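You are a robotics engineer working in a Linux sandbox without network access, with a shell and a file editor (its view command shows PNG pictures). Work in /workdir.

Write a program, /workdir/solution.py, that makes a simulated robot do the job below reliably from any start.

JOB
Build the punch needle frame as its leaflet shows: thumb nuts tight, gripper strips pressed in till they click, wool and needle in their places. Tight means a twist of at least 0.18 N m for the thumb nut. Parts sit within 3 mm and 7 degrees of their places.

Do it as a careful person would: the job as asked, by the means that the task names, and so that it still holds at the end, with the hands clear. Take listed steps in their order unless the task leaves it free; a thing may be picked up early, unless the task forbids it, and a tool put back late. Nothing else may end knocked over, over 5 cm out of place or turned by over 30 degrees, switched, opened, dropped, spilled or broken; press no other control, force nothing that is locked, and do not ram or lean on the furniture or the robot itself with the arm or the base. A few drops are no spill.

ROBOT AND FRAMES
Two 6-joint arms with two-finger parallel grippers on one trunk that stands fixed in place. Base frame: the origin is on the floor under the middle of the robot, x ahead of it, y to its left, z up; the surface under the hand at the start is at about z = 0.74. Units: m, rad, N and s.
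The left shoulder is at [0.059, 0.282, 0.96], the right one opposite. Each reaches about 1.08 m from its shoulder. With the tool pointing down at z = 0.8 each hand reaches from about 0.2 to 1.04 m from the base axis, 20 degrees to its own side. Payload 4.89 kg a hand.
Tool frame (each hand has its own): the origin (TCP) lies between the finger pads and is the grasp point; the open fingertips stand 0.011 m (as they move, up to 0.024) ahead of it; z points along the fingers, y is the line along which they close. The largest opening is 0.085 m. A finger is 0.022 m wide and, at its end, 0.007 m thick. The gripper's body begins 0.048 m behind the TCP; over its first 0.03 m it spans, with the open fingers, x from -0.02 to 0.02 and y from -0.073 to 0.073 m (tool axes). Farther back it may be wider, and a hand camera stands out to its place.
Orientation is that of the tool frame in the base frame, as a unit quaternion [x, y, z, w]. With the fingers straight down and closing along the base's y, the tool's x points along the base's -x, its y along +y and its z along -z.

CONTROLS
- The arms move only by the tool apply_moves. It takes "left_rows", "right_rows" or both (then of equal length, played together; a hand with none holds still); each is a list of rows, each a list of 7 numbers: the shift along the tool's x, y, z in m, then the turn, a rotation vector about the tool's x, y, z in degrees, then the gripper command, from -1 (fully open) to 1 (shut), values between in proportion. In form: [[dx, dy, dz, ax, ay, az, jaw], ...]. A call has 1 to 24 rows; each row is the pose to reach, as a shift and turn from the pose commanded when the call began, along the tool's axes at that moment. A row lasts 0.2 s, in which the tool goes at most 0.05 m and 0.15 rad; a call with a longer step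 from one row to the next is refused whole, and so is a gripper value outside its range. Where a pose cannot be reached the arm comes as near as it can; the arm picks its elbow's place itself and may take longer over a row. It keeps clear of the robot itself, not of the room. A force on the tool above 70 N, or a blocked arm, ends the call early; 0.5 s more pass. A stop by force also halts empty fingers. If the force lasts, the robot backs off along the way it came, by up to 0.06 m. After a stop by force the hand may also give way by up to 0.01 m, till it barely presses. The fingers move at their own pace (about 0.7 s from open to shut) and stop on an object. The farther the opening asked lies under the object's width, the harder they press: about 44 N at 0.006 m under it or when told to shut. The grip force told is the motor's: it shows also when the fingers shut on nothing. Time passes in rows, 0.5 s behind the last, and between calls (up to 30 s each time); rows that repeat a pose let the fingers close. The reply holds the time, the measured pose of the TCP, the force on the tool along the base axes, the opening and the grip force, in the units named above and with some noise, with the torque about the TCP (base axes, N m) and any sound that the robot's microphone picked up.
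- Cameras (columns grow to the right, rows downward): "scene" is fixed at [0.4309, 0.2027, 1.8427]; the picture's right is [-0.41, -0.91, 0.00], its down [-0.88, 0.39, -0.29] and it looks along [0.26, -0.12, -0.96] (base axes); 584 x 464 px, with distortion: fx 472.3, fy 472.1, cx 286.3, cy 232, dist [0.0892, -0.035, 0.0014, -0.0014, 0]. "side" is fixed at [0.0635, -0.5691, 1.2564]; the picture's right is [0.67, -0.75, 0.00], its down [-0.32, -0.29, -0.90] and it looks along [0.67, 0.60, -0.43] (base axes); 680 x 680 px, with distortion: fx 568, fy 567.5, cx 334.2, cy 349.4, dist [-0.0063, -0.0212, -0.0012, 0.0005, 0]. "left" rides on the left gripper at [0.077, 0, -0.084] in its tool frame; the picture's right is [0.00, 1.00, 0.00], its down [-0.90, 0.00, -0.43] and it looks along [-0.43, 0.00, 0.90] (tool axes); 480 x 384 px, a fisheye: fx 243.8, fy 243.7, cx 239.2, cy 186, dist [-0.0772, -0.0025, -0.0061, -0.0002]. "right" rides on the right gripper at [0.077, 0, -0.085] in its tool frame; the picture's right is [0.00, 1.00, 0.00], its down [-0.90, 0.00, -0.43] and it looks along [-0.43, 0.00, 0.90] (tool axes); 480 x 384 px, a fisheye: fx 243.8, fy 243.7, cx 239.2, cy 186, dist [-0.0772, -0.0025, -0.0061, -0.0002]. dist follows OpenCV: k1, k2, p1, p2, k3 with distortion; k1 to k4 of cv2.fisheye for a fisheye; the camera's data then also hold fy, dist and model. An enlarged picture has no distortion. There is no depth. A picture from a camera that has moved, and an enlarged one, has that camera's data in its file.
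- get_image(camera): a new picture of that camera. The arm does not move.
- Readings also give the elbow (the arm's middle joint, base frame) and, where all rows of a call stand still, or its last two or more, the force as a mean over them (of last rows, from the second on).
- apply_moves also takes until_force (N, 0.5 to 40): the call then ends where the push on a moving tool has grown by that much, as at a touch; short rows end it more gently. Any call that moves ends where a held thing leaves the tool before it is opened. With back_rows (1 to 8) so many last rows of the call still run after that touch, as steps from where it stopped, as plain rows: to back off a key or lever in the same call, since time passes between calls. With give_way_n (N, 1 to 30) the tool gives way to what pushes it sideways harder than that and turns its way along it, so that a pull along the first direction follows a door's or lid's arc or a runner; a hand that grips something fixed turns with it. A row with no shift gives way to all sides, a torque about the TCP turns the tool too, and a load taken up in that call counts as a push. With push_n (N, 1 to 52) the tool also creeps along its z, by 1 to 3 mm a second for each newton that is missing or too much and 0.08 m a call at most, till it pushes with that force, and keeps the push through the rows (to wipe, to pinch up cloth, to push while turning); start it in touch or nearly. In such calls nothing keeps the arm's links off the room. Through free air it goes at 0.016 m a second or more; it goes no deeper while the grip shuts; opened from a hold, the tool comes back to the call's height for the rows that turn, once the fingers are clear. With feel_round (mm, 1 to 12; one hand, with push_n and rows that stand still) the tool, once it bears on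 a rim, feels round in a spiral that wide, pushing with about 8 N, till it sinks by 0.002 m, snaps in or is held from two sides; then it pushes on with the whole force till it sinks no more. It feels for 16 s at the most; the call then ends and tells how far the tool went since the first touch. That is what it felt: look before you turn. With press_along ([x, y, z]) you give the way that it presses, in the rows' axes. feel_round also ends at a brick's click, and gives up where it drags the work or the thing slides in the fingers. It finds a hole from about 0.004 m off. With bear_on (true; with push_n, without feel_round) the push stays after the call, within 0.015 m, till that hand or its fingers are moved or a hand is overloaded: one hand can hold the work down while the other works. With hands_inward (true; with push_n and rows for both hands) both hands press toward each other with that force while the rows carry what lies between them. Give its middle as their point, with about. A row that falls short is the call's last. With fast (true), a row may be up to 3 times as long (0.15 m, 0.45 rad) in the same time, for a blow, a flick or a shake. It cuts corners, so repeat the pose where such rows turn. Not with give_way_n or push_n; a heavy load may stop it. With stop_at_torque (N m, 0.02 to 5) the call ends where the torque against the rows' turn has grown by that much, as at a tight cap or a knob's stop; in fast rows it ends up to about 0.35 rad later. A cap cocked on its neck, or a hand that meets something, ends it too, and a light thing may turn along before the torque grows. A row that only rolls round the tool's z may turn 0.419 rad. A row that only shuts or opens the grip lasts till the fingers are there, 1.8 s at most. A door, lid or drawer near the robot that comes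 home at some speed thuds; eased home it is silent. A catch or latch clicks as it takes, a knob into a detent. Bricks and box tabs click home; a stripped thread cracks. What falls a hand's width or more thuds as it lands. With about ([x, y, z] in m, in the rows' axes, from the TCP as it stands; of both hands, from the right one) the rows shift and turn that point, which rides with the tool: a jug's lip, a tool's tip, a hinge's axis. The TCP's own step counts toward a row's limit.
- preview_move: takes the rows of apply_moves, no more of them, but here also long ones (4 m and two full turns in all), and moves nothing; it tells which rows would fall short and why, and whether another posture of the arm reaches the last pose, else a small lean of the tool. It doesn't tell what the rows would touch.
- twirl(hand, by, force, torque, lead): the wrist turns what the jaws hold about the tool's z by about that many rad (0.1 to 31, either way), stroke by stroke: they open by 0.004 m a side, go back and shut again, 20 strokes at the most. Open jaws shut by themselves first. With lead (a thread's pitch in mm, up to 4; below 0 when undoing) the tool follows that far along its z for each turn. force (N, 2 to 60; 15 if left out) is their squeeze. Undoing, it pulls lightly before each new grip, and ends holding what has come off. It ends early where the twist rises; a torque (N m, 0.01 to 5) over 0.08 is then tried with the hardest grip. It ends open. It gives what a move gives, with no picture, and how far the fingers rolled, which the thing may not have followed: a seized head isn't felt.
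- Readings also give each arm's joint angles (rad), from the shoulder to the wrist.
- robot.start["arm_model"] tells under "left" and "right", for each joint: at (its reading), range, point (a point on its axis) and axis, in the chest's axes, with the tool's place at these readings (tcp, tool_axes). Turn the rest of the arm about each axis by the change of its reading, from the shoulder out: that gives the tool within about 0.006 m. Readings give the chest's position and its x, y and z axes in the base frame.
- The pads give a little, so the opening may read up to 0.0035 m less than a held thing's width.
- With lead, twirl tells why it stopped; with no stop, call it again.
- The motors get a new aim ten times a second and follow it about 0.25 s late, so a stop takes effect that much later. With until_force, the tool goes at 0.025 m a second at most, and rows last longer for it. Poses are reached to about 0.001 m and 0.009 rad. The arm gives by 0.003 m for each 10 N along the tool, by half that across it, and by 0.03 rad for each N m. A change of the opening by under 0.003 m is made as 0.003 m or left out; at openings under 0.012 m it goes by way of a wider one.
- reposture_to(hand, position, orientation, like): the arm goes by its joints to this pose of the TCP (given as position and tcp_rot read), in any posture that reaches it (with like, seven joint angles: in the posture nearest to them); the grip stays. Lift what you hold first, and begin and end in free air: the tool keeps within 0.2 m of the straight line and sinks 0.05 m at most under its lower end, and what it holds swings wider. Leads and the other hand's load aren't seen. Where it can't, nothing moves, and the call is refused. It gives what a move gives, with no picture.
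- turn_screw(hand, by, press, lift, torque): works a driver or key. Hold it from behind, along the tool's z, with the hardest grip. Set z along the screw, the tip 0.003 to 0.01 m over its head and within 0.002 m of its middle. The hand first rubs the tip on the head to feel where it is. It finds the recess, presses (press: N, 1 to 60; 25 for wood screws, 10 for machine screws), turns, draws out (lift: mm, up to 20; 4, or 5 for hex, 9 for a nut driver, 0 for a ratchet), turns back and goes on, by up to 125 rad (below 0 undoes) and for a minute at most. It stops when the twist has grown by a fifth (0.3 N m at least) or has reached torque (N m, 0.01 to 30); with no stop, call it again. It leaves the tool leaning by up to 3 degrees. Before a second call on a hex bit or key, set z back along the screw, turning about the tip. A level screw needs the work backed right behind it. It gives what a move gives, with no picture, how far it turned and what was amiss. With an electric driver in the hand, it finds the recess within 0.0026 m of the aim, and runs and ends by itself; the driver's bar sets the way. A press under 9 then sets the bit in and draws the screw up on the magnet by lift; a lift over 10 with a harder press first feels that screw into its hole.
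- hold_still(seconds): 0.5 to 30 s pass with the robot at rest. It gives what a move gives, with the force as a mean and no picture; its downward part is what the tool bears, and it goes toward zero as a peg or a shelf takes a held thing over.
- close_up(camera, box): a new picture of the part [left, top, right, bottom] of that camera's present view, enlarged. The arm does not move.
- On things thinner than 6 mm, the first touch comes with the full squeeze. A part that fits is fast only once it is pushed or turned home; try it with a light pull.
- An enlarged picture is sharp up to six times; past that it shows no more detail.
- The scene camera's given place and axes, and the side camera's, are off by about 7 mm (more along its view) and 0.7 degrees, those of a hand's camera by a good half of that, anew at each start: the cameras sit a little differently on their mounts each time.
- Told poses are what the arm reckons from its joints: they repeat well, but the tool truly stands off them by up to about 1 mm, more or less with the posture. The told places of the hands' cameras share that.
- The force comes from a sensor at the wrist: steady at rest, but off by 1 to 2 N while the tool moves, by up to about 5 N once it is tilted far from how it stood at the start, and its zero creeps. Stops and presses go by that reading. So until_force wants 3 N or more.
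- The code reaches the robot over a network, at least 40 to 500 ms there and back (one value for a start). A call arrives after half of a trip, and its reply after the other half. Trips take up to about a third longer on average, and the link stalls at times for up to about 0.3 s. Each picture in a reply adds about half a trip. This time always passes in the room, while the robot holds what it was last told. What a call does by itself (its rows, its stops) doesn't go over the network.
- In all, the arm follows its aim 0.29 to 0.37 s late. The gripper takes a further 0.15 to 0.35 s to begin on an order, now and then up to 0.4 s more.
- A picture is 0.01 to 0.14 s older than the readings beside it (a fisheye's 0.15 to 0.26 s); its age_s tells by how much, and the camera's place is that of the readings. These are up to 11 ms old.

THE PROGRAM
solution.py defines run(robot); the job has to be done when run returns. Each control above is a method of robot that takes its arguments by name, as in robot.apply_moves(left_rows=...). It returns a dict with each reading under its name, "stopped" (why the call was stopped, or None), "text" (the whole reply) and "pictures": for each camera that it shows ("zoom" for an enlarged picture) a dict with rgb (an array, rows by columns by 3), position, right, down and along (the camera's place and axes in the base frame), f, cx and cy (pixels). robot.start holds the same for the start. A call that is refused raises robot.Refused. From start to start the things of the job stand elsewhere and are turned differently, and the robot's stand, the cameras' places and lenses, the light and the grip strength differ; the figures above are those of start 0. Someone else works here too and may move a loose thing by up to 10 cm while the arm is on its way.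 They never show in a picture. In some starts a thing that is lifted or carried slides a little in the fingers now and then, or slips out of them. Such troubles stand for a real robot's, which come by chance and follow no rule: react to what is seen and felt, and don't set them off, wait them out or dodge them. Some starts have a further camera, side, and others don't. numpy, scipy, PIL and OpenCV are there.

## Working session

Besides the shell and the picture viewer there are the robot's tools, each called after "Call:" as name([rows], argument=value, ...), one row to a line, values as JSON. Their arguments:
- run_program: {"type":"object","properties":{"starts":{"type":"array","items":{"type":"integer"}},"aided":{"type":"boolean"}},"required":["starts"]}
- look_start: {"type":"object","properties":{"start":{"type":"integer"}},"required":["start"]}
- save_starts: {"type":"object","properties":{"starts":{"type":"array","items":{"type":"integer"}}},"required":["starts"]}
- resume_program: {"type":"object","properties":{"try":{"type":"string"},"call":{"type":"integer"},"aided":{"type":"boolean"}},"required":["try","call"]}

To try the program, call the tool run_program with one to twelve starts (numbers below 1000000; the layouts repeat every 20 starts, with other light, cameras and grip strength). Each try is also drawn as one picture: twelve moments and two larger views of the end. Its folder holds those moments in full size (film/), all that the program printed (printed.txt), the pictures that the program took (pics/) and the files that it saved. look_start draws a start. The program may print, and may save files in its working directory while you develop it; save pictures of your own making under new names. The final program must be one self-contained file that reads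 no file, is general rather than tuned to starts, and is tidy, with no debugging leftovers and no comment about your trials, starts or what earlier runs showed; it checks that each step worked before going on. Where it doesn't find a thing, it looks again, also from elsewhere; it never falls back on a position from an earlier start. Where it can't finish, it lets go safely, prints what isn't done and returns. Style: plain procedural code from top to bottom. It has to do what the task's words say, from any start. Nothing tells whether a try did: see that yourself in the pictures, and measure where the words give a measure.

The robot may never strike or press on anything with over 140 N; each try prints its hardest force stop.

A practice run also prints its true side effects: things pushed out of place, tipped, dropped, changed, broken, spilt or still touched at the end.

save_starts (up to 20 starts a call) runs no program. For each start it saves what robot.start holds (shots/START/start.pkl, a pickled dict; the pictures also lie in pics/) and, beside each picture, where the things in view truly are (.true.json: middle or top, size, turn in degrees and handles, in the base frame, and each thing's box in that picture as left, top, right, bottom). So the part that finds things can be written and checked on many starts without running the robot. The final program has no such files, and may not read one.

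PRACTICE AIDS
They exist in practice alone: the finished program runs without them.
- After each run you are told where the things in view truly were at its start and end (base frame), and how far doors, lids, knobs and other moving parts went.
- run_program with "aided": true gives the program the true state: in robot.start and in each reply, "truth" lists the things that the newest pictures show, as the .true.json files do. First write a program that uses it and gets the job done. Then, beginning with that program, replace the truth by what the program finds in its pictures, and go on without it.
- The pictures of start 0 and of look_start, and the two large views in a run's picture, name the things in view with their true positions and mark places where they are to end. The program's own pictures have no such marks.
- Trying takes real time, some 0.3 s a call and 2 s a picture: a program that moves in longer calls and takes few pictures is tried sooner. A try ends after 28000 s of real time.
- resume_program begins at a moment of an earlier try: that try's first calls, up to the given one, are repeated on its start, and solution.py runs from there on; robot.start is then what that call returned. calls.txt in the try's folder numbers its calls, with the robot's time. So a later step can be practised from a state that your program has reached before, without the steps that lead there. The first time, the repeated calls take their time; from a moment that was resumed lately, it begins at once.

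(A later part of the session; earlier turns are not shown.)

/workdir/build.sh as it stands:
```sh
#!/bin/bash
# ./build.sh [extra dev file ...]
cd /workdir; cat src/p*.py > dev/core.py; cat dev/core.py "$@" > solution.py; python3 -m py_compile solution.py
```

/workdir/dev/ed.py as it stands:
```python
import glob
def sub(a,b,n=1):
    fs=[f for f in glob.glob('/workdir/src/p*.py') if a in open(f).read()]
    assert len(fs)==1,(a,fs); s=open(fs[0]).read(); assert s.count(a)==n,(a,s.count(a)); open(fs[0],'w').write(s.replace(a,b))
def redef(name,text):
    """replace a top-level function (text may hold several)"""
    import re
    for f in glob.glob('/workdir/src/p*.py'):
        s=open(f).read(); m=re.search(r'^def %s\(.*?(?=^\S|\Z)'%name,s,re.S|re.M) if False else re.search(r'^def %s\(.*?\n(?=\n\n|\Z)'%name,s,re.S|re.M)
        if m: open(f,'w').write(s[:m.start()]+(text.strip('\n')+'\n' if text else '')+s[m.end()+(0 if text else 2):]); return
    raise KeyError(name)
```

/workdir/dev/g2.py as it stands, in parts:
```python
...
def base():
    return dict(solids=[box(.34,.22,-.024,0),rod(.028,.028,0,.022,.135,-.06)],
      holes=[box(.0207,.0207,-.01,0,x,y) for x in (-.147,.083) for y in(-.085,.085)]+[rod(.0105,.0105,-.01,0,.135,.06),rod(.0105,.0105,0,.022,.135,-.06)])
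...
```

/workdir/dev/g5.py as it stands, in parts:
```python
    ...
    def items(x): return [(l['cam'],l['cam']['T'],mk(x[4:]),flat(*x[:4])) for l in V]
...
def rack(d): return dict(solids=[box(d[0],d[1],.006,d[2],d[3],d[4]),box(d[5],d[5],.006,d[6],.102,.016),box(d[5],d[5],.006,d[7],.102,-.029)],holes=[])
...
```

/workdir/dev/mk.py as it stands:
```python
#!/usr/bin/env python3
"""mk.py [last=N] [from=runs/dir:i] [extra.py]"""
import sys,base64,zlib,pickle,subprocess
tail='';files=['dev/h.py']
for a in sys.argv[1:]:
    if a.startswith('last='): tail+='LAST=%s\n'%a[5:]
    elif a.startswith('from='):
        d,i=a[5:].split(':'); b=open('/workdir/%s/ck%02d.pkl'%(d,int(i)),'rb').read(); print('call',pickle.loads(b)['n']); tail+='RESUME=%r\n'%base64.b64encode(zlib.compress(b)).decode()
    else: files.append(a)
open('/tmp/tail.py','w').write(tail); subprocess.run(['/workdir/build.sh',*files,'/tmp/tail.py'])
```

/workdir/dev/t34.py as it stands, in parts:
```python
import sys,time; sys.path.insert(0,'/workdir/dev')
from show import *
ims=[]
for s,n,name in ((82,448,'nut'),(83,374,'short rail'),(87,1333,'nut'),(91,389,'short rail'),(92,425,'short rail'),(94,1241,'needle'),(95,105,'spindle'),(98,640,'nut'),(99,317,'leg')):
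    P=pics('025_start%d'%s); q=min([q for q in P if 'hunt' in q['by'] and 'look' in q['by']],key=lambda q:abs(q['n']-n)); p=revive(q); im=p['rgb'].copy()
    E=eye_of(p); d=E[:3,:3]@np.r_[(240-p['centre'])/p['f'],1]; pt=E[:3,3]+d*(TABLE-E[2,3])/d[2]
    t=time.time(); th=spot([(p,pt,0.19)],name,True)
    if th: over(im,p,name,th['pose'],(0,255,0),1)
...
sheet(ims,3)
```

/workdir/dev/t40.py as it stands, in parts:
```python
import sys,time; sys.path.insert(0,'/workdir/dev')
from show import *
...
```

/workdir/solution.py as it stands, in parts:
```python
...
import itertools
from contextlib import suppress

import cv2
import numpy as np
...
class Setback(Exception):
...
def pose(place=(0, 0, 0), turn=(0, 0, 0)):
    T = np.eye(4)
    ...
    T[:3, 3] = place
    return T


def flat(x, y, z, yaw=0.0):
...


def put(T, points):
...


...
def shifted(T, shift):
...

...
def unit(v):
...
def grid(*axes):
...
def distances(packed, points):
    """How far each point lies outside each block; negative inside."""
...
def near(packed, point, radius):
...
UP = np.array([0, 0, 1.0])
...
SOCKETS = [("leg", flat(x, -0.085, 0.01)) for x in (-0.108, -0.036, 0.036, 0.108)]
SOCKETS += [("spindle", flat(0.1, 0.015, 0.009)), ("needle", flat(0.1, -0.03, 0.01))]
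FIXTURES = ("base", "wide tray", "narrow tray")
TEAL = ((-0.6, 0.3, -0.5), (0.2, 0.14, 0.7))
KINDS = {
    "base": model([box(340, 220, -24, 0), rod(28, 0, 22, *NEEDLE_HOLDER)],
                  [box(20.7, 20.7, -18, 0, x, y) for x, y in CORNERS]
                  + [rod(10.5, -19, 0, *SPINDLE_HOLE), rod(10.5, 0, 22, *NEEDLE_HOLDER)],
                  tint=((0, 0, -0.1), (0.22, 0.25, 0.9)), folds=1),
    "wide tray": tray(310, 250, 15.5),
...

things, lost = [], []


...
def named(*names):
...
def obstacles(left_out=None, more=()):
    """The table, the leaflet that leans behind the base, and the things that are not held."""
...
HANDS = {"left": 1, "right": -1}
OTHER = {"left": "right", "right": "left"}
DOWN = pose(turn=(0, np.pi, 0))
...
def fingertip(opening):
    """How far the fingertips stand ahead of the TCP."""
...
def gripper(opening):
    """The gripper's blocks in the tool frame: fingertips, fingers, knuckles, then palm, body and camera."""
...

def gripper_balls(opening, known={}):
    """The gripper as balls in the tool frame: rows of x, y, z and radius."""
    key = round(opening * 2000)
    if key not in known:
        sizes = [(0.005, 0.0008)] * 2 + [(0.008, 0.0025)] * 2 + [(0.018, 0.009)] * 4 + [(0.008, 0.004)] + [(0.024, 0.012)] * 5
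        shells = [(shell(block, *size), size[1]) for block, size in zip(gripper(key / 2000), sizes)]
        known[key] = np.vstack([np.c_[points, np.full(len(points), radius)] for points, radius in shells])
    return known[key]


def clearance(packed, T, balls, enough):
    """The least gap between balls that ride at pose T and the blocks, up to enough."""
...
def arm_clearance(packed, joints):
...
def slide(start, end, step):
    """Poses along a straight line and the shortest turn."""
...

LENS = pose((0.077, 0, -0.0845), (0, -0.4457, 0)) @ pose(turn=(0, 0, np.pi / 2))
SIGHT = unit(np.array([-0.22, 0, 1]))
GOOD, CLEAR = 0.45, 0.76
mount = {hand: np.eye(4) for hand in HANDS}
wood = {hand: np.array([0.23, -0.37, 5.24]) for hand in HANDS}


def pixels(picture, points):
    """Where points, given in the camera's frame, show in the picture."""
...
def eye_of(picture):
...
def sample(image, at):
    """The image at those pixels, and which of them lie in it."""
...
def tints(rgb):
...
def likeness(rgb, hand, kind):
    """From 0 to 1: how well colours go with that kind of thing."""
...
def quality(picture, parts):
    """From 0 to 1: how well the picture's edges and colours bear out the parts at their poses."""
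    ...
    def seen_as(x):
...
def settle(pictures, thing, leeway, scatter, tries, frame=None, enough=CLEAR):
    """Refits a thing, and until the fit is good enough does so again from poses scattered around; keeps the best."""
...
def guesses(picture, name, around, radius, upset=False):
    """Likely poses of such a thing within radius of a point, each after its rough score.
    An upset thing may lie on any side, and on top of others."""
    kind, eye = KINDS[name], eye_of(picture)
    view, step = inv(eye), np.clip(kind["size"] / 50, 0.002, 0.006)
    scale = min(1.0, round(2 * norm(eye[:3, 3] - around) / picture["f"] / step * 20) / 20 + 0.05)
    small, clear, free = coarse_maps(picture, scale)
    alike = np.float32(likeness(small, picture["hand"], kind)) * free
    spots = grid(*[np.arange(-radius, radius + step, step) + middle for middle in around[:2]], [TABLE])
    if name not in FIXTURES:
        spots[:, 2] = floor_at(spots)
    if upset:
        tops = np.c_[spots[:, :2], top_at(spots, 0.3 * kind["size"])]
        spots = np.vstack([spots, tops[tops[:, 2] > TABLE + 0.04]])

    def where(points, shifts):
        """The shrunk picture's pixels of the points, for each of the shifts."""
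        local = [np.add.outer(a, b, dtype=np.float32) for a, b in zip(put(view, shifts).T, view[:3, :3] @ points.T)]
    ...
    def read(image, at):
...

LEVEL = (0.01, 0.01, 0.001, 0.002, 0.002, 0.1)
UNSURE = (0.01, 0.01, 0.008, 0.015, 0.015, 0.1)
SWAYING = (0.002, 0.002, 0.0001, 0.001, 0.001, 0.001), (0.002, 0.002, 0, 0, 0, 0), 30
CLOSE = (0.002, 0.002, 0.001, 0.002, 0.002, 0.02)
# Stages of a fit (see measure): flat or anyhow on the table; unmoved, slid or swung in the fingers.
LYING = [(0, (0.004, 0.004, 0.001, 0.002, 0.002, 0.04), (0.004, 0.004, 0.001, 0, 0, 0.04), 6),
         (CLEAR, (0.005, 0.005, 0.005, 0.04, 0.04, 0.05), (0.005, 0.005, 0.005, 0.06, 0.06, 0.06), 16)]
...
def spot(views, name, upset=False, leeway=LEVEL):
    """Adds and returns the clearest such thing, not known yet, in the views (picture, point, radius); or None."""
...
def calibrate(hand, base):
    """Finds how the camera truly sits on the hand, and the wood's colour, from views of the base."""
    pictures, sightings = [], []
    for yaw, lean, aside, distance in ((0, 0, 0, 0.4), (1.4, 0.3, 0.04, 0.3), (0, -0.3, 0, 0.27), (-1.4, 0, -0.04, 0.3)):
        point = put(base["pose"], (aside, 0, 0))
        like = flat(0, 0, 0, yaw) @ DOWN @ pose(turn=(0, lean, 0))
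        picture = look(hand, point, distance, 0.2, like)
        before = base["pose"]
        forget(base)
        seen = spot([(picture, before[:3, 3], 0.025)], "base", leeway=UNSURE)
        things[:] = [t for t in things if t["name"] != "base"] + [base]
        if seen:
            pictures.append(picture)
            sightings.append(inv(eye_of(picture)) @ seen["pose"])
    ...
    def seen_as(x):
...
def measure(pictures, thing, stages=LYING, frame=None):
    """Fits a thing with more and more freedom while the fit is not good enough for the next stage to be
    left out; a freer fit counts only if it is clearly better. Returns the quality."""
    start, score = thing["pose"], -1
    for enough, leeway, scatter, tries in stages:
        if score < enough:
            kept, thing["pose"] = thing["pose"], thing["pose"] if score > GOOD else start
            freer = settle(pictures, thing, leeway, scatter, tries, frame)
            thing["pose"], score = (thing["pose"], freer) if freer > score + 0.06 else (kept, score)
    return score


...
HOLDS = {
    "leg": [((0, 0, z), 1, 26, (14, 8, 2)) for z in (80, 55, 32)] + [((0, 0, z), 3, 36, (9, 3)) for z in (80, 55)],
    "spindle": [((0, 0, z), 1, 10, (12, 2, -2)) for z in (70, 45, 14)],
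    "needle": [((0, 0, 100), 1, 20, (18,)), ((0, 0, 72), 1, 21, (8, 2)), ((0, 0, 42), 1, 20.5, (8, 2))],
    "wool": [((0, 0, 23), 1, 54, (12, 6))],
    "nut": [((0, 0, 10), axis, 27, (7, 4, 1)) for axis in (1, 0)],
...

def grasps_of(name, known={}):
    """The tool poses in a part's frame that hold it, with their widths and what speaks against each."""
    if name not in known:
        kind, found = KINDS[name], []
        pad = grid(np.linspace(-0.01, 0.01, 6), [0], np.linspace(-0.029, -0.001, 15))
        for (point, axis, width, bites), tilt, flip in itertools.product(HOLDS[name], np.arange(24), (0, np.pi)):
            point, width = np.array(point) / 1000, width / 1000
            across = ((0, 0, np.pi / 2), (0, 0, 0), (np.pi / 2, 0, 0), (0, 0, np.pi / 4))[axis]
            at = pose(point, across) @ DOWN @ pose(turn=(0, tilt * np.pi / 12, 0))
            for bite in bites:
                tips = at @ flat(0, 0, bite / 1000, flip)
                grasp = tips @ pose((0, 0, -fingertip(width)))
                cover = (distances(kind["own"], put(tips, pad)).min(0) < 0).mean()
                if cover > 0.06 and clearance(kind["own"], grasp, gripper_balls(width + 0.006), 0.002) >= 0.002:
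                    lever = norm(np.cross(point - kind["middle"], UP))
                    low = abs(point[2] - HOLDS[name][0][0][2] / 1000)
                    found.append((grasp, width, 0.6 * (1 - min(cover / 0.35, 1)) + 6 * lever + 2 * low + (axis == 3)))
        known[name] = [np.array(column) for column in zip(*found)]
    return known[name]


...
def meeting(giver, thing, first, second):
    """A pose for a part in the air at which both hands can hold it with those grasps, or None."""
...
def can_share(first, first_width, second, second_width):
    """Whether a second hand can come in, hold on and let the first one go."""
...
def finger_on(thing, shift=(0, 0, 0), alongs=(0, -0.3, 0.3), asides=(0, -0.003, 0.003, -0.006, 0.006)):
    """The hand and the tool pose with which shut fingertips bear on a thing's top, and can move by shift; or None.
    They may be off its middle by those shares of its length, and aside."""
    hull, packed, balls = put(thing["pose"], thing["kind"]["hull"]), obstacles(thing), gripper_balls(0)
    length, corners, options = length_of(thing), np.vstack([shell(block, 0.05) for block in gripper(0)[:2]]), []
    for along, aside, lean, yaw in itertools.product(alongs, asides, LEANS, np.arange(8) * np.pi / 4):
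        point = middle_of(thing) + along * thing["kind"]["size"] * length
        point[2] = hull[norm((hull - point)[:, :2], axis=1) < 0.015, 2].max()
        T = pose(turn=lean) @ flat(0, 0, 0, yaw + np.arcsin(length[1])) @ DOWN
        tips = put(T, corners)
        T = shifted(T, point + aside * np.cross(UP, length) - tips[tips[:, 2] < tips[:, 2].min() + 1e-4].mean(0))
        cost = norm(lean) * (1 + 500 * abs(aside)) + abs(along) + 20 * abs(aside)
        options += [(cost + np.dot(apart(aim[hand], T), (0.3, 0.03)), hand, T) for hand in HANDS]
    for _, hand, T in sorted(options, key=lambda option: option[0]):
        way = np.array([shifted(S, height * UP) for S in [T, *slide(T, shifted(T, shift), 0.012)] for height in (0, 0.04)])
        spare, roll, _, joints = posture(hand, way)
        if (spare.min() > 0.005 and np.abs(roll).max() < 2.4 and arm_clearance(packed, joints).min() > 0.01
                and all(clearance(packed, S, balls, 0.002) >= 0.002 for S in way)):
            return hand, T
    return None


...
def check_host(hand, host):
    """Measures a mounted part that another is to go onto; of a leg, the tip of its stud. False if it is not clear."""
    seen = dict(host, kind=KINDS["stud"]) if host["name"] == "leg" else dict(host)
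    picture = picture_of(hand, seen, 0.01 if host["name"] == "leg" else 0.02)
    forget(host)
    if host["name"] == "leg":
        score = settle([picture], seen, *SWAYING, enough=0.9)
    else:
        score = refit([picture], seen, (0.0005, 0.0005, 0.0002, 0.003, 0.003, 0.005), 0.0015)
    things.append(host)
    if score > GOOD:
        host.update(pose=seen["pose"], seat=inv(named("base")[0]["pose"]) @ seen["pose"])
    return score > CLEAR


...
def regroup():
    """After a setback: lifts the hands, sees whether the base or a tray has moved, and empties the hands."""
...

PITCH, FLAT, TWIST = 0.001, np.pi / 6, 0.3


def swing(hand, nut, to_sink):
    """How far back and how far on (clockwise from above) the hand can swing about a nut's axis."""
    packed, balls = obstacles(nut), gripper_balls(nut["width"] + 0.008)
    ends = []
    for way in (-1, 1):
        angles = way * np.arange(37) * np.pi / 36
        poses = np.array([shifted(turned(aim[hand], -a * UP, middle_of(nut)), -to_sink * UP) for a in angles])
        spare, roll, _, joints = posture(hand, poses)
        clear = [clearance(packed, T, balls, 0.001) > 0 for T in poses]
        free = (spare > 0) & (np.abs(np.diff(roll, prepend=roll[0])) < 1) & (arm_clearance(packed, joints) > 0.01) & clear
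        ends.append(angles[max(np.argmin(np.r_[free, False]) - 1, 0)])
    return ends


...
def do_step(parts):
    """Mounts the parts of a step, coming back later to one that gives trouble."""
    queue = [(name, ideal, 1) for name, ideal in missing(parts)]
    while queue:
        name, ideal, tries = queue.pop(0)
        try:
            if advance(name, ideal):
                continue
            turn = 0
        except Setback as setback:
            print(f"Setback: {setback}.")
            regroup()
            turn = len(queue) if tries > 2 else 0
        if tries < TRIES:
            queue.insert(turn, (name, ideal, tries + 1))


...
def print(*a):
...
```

```bash
cd /workdir && awk 'length>120{print FILENAME":"FNR": "$0}' src/p*.py
```

```text
src/p1_arm.py:6: LEANS = [(0, 0, 0)] + [(size * np.cos(a), size * np.sin(a), 0) for size in (0.2, 0.4, 0.6) for a in np.arange(8) * np.pi / 4]
src/p1_arm.py:77:         sizes = [(0.005, 0.0008)] * 2 + [(0.008, 0.0025)] * 2 + [(0.018, 0.009)] * 4 + [(0.008, 0.004)] + [(0.024, 0.012)] * 5
src/p2_see.py:150:     weakest = np.linalg.eigvals(inv(normal.T @ normal + np.eye(2)) @ ((normal.T * met) @ normal + 0.5 * np.eye(2))).real.min()
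src/p2_see.py:234:         yaws = np.linspace(0, span, 1 if upright and kind["folds"] > 4 else int(span * extent / step / 1.5) + 1, endpoint=False)
src/p2_see.py:236:         hopeful, inside = sample(cv2.dilate(alike, np.ones((wide, wide))), np.hstack(where(put(rest, [kind["middle"]]), spots)))
src/p2_see.py:354:     for yaw, lean, aside, distance in ((0, 0, 0, 0.4), (1.4, 0.3, 0.04, 0.3), (0, -0.3, 0, 0.27), (-1.4, 0, -0.04, 0.3)):
src/p2_see.py:374:         errors = [pixels(p, put(T, corners)) - pixels(p, put(S, corners)) for p, T, S in zip(pictures, seen_as(x), sightings)]
src/p2_see.py:382:     board = put(inv(eye_of(pictures[0])) @ base["pose"], grid(np.linspace(-0.12, 0.1, 20), np.linspace(-0.06, 0.06, 20), [0]))
src/p2_see.py:396:             for line in (grid(along, [row + aside], [height]) for aside in (-7e-4, 0, 7e-4) for height in (0.0145, 0.0153)):
src/p2_see.py:485:         sockets = [(rack["pose"] @ socket)[:3, 3] for rack in named("rack") for name, socket in SOCKETS if name == thing["name"]]
src/p2_see.py:558:     for name, count in (("wool", 1), ("nut", 4), ("long strip", 2), ("short strip", 2), ("long rail", 2), ("short rail", 2)):
src/p3_plan.py:65:     around, with_it = (near(packed, T[:3, 3], 0.3) for packed in (room, obstacles(thing, [(thing["kind"]["solids"], T)])))
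src/p3_plan.py:130:             totals = (costs + flaws)[:, None] + puts[OTHER[hand]] + 1 + 1.5 * np.abs(poses[:, :3, 2] @ poses[:, :3, 2].T)
src/p3_plan.py:135:         if not passing or (can_share(poses[i], widths[i], poses[j], widths[j]) and meeting(hand, thing, poses[i], poses[j]) is not None):
src/p3_plan.py:208:         way = np.array([shifted(S, height * UP) for S in [T, *slide(T, shifted(T, shift), 0.012)] for height in (0, 0.04)])
src/p4_job.py:338:         free = (spare > 0) & (np.abs(np.diff(roll, prepend=roll[0])) < 1) & (arm_clearance(packed, joints) > 0.01) & clear
```

```bash
cd /workdir/dev && cat > /tmp/e3.py <<'E'
import sys; sys.path.insert(0,'/workdir/dev')
from ed import *
sub('''from contextlib import suppress
''','''from contextlib import suppress
from functools import lru_cache
''')
sub('''LEANS = [(0, 0, 0)] + [(size * np.cos(a), size * np.sin(a), 0) for size in (0.2, 0.4, 0.6) for a in np.arange(8) * np.pi / 4]
WIDEST, GIVE = 0.085, 0.0003
link, readings, tool, aim, jaws, clicks = {}, {}, {}, {}, {}, []
''','''COMPASS = np.arange(8) * np.pi / 4
LEANS = [(0, 0, 0)] + [(size * np.cos(a), size * np.sin(a), 0) for size in (0.2, 0.4, 0.6) for a in COMPASS]
WIDEST = 0.085
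GIVE = 0.0003  # how far the arm yields to each newton

link, readings = {}, {}  # the robot and its cameras' data; its latest readings
tool, aim, jaws = {}, {}, {}  # for each hand: the measured pose, the commanded pose and the commanded opening
clicks = []  # where the hands were when a click was heard
''')
sub('LEANS, np.arange(8) * np.pi / 4):','LEANS, COMPASS):')
redef('gripper_balls','''@lru_cache
def balls_at(opening):
    spacings = [0.005] * 2 + [0.008] * 2 + [0.018] * 4 + [0.008] + [0.024] * 5
    radii = [0.0008] * 2 + [0.0025] * 2 + [0.009] * 4 + [0.004] + [0.012] * 5
    shells = map(shell, gripper(opening), spacings, radii)
    return np.vstack([np.c_[points, np.full(len(points), radius)] for points, radius in zip(shells, radii)])


def gripper_balls(opening):
    """The gripper as balls in the tool frame: rows of x, y, z and radius."""
    return balls_at(round(opening * 2000) / 2000)
''')
sub('''    weakest = np.linalg.eigvals(inv(normal.T @ normal + np.eye(2)) @ ((normal.T * met) @ normal + 0.5 * np.eye(2))).real.min()
''','''    by_direction = inv(normal.T @ normal + np.eye(2)) @ ((normal.T * met) @ normal + 0.5 * np.eye(2))
    weakest = np.linalg.eigvals(by_direction).real.min()
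''')
sub('''        yaws = np.linspace(0, span, 1 if upright and kind["folds"] > 4 else int(span * extent / step / 1.5) + 1, endpoint=False)
        wide = int(0.008 / step * 4) + 1
        hopeful, inside = sample(cv2.dilate(alike, np.ones((wide, wide))), np.hstack(where(put(rest, [kind["middle"]]), spots)))
''','''        count = 1 if upright and kind["folds"] > 4 else int(span * extent / step / 1.5) + 1
        yaws = np.linspace(0, span, count, endpoint=False)
        hopeful, inside = sample(alike_nearby, np.hstack(where(put(rest, [kind["middle"]]), spots)))
''')
sub('''    alike = np.float32(likeness(small, picture["hand"], kind)) * free
''','''    alike = np.float32(likeness(small, picture["hand"], kind)) * free
    alike_nearby = cv2.dilate(alike, np.ones([int(0.032 / step) + 1] * 2))
''')
sub('''    pictures, sightings = [], []
    for yaw, lean, aside, distance in ((0, 0, 0, 0.4), (1.4, 0.3, 0.04, 0.3), (0, -0.3, 0, 0.27), (-1.4, 0, -0.04, 0.3)):
''','''    pictures, sightings = [], []
    views = (0, 0, 0, 0.4), (1.4, 0.3, 0.04, 0.3), (0, -0.3, 0, 0.27), (-1.4, 0, -0.04, 0.3)
    for yaw, lean, aside, distance in views:
''')
sub('''        errors = [pixels(p, put(T, corners)) - pixels(p, put(S, corners)) for p, T, S in zip(pictures, seen_as(x), sightings)]
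''','''        errors = [pixels(p, put(T, corners)) - pixels(p, put(S, corners))
                  for p, T, S in zip(pictures, seen_as(x), sightings)]
''')
sub('''    board = put(inv(eye_of(pictures[0])) @ base["pose"], grid(np.linspace(-0.12, 0.1, 20), np.linspace(-0.06, 0.06, 20), [0]))
    wood[hand] = np.median(tints(sample(pictures[0]["smooth"], pixels(pictures[0], board))[0]), 0)
''','''    board = grid(np.linspace(-0.12, 0.1, 20), np.linspace(-0.06, 0.06, 20), [0])
    at = pixels(pictures[0], put(inv(eye_of(pictures[0])) @ base["pose"], board))
    wood[hand] = np.median(tints(sample(pictures[0]["smooth"], at)[0]), 0)
''')
sub('''            for line in (grid(along, [row + aside], [height]) for aside in (-7e-4, 0, 7e-4) for height in (0.0145, 0.0153)):
''','''            for aside, height in itertools.product((-0.0007, 0, 0.0007), (0.0145, 0.0153)):
                line = grid(along, [row + aside], [height])
''')
sub('''        sockets = [(rack["pose"] @ socket)[:3, 3] for rack in named("rack") for name, socket in SOCKETS if name == thing["name"]]
''','''        sockets = [(rack["pose"] @ socket)[:3, 3] for rack in named("rack")
                   for name, socket in SOCKETS if name == thing["name"]]
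''')
sub('''    for name, count in (("wool", 1), ("nut", 4), ("long strip", 2), ("short strip", 2), ("long rail", 2), ("short rail", 2)):
        for _ in range(count):
            spot(views, name, upset="strip" in name)
''','''    for name, count in LOOSE_PARTS.items():
        for _ in range(count):
            spot(views, name, upset="strip" in name)
''')
sub('''FIXTURES = ("base", "wide tray", "narrow tray")
''','''LOOSE_PARTS = {"wool": 1, "nut": 4, "long strip": 2, "short strip": 2, "long rail": 2, "short rail": 2}
FIXTURES = ("base", "wide tray", "narrow tray")
''')
sub('''    around, with_it = (near(packed, T[:3, 3], 0.3) for packed in (room, obstacles(thing, [(thing["kind"]["solids"], T)])))
''','''    around = near(room, T[:3, 3], 0.3)
    with_it = near(obstacles(thing, [(thing["kind"]["solids"], T)]), T[:3, 3], 0.3)
''')
sub('''            totals = (costs + flaws)[:, None] + puts[OTHER[hand]] + 1 + 1.5 * np.abs(poses[:, :3, 2] @ poses[:, :3, 2].T)
''','''            in_line = np.abs(poses[:, :3, 2] @ poses[:, :3, 2].T)
            totals = (costs + flaws)[:, None] + puts[OTHER[hand]] + 1 + 1.5 * in_line
''')
sub('''        if not passing or (can_share(poses[i], widths[i], poses[j], widths[j]) and meeting(hand, thing, poses[i], poses[j]) is not None):
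''','''        if not passing or (can_share(poses[i], widths[i], poses[j], widths[j])
                           and meeting(hand, thing, poses[i], poses[j]) is not None):
''')
sub('''        way = np.array([shifted(S, height * UP) for S in [T, *slide(T, shifted(T, shift), 0.012)] for height in (0, 0.04)])
''','''        sliding = [T, *slide(T, shifted(T, shift), 0.012)]
        way = np.array([shifted(S, height * UP) for S in sliding for height in (0, 0.04)])
''')
sub('''        clear = [clearance(packed, T, balls, 0.001) > 0 for T in poses]
        free = (spare > 0) & (np.abs(np.diff(roll, prepend=roll[0])) < 1) & (arm_clearance(packed, joints) > 0.01) & clear
''','''        free = (spare > 0) & (np.abs(np.diff(roll, prepend=roll[0])) < 1) & (arm_clearance(packed, joints) > 0.01)
        free &= [clearance(packed, T, balls, 0.001) > 0 for T in poses]
''')
redef('grasps_of','''@lru_cache
def grasps_of(name):
    """The tool poses in a part's frame that hold it, with their widths and what speaks against each."""
    kind, found = KINDS[name], []
    pad = grid(np.linspace(-0.01, 0.01, 6), [0], np.linspace(-0.029, -0.001, 15))
    for (point, axis, width, bites), tilt, flip in itertools.product(HOLDS[name], np.arange(24), (0, np.pi)):
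        point, width = np.array(point) / 1000, width / 1000
        across = ((0, 0, np.pi / 2), (0, 0, 0), (np.pi / 2, 0, 0), (0, 0, np.pi / 4))[axis]
        at = pose(point, across) @ DOWN @ pose(turn=(0, tilt * np.pi / 12, 0))
        for bite in bites:
            tips = at @ flat(0, 0, bite / 1000, flip)
            grasp = tips @ pose((0, 0, -fingertip(width)))
            cover = (distances(kind["own"], put(tips, pad)).min(0) < 0).mean()
            if cover > 0.06 and clearance(kind["own"], grasp, gripper_balls(width + 0.006), 0.002) >= 0.002:
                lever = norm(np.cross(point - kind["middle"], UP))
                low = abs(point[2] - HOLDS[name][0][0][2] / 1000)
                found.append((grasp, width, 0.6 * (1 - min(cover / 0.35, 1)) + 6 * lever + 2 * low + (axis == 3)))
    return [np.array(column) for column in zip(*found)]
''')
sub('''    """Fits a thing with more and more freedom while the fit is not good enough for the next stage to be
    left out; a freer fit counts only if it is clearly better. Returns the quality."""
    start, score = thing["pose"], -1
    for enough, leeway, scatter, tries in stages:
        if score < enough:
''','''    """Fits a thing in stages that give it more and more freedom, and returns the quality of the fit. A stage is
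    run only if the quality so far is under its bar, and counts only if it does clearly better."""
    start, score = thing["pose"], -1
    for bar, leeway, scatter, tries in stages:
        if score < bar:
''')
sub('''# Stages of a fit (see measure): flat or anyhow on the table; unmoved, slid or swung in the fingers.
''','''# Stages of a fit (bar, leeway, scatter, tries): flat or anyhow on the table; unmoved, slid or swung in the fingers.
''')
sub('''LEVEL = (0.01, 0.01, 0.001, 0.002, 0.002, 0.1)
UNSURE = (0.01, 0.01, 0.008, 0.015, 0.015, 0.1)
SWAYING = (0.002, 0.002, 0.0001, 0.001, 0.001, 0.001), (0.002, 0.002, 0, 0, 0, 0), 30
CLOSE = (0.002, 0.002, 0.001, 0.002, 0.002, 0.02)
''','''# Leeways: how far a pose is likely to be off, as three shifts and three turns.
LEVEL = (0.01, 0.01, 0.001, 0.002, 0.002, 0.1)
UNSURE = (0.01, 0.01, 0.008, 0.015, 0.015, 0.1)
CLOSE = (0.002, 0.002, 0.001, 0.002, 0.002, 0.02)
SWAYING = (0.002, 0.002, 0.0001, 0.001, 0.001, 0.001)
''')
sub('settle([picture], seen, *SWAYING, enough=0.9)','settle([picture], seen, SWAYING, (0.002, 0.002, 0, 0, 0, 0), 30, enough=0.9)')
sub('''LENS = pose((0.077, 0, -0.0845), (0, -0.4457, 0)) @ pose(turn=(0, 0, np.pi / 2))
SIGHT = unit(np.array([-0.22, 0, 1]))
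GOOD, CLEAR = 0.45, 0.76
mount = {hand: np.eye(4) for hand in HANDS}
wood = {hand: np.array([0.23, -0.37, 5.24]) for hand in HANDS}
''','''LENS = pose((0.077, 0, -0.0845), (0, -0.4457, 0)) @ pose(turn=(0, 0, np.pi / 2))
SIGHT = unit(np.array([-0.22, 0, 1]))  # a line of sight that passes the fingers
GOOD, CLEAR = 0.45, 0.76  # qualities of a fit: to be believed, and beyond doubt

mount = {hand: np.eye(4) for hand in HANDS}  # how each camera sits off its told place
wood = {hand: np.array([0.23, -0.37, 5.24]) for hand in HANDS}  # the base's tint in each camera
''')
sub('''things, lost = [], []
''','''things, lost = [], []  # the things whose poses are known; parts that have gone astray
''')
sub('''PITCH, FLAT, TWIST = 0.001, np.pi / 6, 0.3
''','''PITCH = 0.001
FLAT = np.pi / 6  # from one flat of a nut to the next
TWIST = 0.3  # N m; a nut counts as tight from 0.18 on
''')
sub('''        except Setback as setback:
            print(f"Setback: {setback}.")
            regroup()
            turn = len(queue) if tries > 2 else 0
''','''        except (Setback, ValueError) as setback:
            print(f"Setback: {setback}.")
            regroup()
            turn = len(queue) if tries > 2 else 0
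''')
E
python3 /tmp/e3.py; cd ..; ./build.sh; awk 'length>120{print FILENAME":"FNR": "$0}' src/p*.py; python3 - <<'E'
import ast
t=ast.parse(open('/workdir/solution.py').read())
print([f.name for f in t.body if isinstance(f,ast.FunctionDef) and not ast.get_docstring(f)])
names={n.id for n in ast.walk(t) if isinstance(n,ast.Name) and isinstance(n.ctx,ast.Load)}
print('unused',[f.name for f in t.body if isinstance(f,ast.FunctionDef) and f.name not in names],[x.id for a in t.body if isinstance(a,ast.Assign) for x in ast.walk(a) if isinstance(x,ast.Name) and isinstance(x.ctx,ast.Store) and x.id not in names])
for f in ast.walk(t):
    if isinstance(f,ast.FunctionDef):
        ld={n.id for n in ast.walk(f) if isinstance(n,ast.Name) and isinstance(n.ctx,ast.Load)}
        st={n.id for n in ast.walk(f) if isinstance(n,ast.Name) and isinstance(n.ctx,ast.Store)}|{a.arg for a in f.args.args}
        u=st-ld-{'_'}
        if u: print(f.name,u)
E
```

```text
['pose', 'flat', 'put', 'turn_of', 'shifted', 'unit', 'grid', 'largest', 'near', 'tray', 'forget', 'named', 'move', 'held_by', 'middle_of', 'is_over', 'call', 'balls_at', 'arm_clearance', 'rows', 'holds', 'set_jaws', 'park', 'eye_of', 'tints', 'nearer_hand', 'picture_of', 'let_go', 'still_to_go', 'prepare', 'run']
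unused ['run'] []
```

```bash
cd /workdir/dev && cat > /tmp/e4.py <<'E'
import sys,re,glob; sys.path.insert(0,'/workdir/dev')
docs={'pose':'A pose from its place and its rotation vector.','flat':'An upright pose.','put':'Points of the frame T, in the frame around it.',
'grid':'All combinations of the values, one in each row.','near':'The blocks within radius of a point.','move':'Gives a thing a new pose, with what is mounted on it.',
'is_over':'Which points lie over the floor of a tray, or over the base.','call':'Works one of the robot\'s controls.','arm_clearance':'For each posture: the gap between the arm and the blocks.',
'rows':'The rows of apply_moves that lead through the poses.','set_jaws':'Opens or shuts the fingers; returns the opening that they reach.','park':'Takes a hand out of the way, to its own side.',
'eye_of':'The true pose of the camera that took a picture.','tints':'Colours as log red/green, log blue/green and log green.','let_go':'Opens the fingers and moves the hand away.',
'still_to_go':'How far a thing is above the goal, where it is most so.','prepare':'Clears the view, and finds the base, the trays and the parts.','run':'Builds the frame step by step, and tells what is left undone.'}
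for f in glob.glob('/workdir/src/p*.py'):
    s=open(f).read()
    for n,d in docs.items(): s=re.sub(r'^(def %s\(.*\):\n)'%n,lambda m:m.group(1)+'    """%s"""\n'%d,s,flags=re.M)
    open(f,'w').write(s)
E
python3 /tmp/e4.py; cd ..; ./build.sh; python3 dev/t24.py; python3 dev/t34.py 2>&1 | tail -12; python3 dev/mk.py; sed -i 's/_ctx7//' /dev/null; grep -c . solution.py
```

```text
long strip [664.9  38.  746. ] plan None 1s
  slide None 16s
short strip [624.8  36.1 746. ] plan None 1s
  slide ('left', array([624.8,  29.1, 776. ]), array([ 0., -0., -1.]), array([-60. ,   0.2,   0. ])) 11s
  then ('right', 'pass', 'cost 1.70 lean 0 open 28', array([ 32. , -22.2,   8. ]), array([794. , 354. , 853.8]))
short strip [ 686.8 -107.7  752. ] plan ('right', 'pass', 'cost 1.69 lean 0 open 28', array([ 32. , -22.2,   8. ]), array([794. , 354. , 853.8])) 3s
nut [912.2 394.2 740. ] plan None 0s
  slide ('left', array([908.1, 394.3, 783. ]), array([ 0.4, -0.4, -0.8]), array([-20.,  70.,   0.])) 5s
  then ('left', '', 'cost 0.01 lean 0 open 39', array([-0. ,  0. , 26.6]), array([875.4, 364.1, 864.3]))
82 nut (np.float64(0.66), array([0.7809, 0.3523, 0.867 ])) 4s
83 short rail (np.float64(0.88), array([0.6631, 0.2329, 0.8629])) 7s
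87 nut (np.float64(0.97), array([0.4625, 0.0078, 0.7909])) 4s
91 short rail (np.float64(0.84), array([0.6814, 0.3284, 0.8696])) 7s
92 short rail (np.float64(0.87), array([0.7804, 0.2269, 0.8642])) 6s
94 needle (np.float64(0.83), array([ 0.8211, -0.028 ,  0.7504])) 4s
95 spindle (np.float64(0.81), array([ 0.5514, -0.1008,  0.7619])) 5s
98 nut (np.float64(0.84), array([0.6534, 0.0429, 0.863 ])) 5s
99 leg (np.float64(0.91), array([ 0.6459, -0.0775,  0.7651])) 5s
1758sed: couldn't edit /dev/null: not a regular file
```

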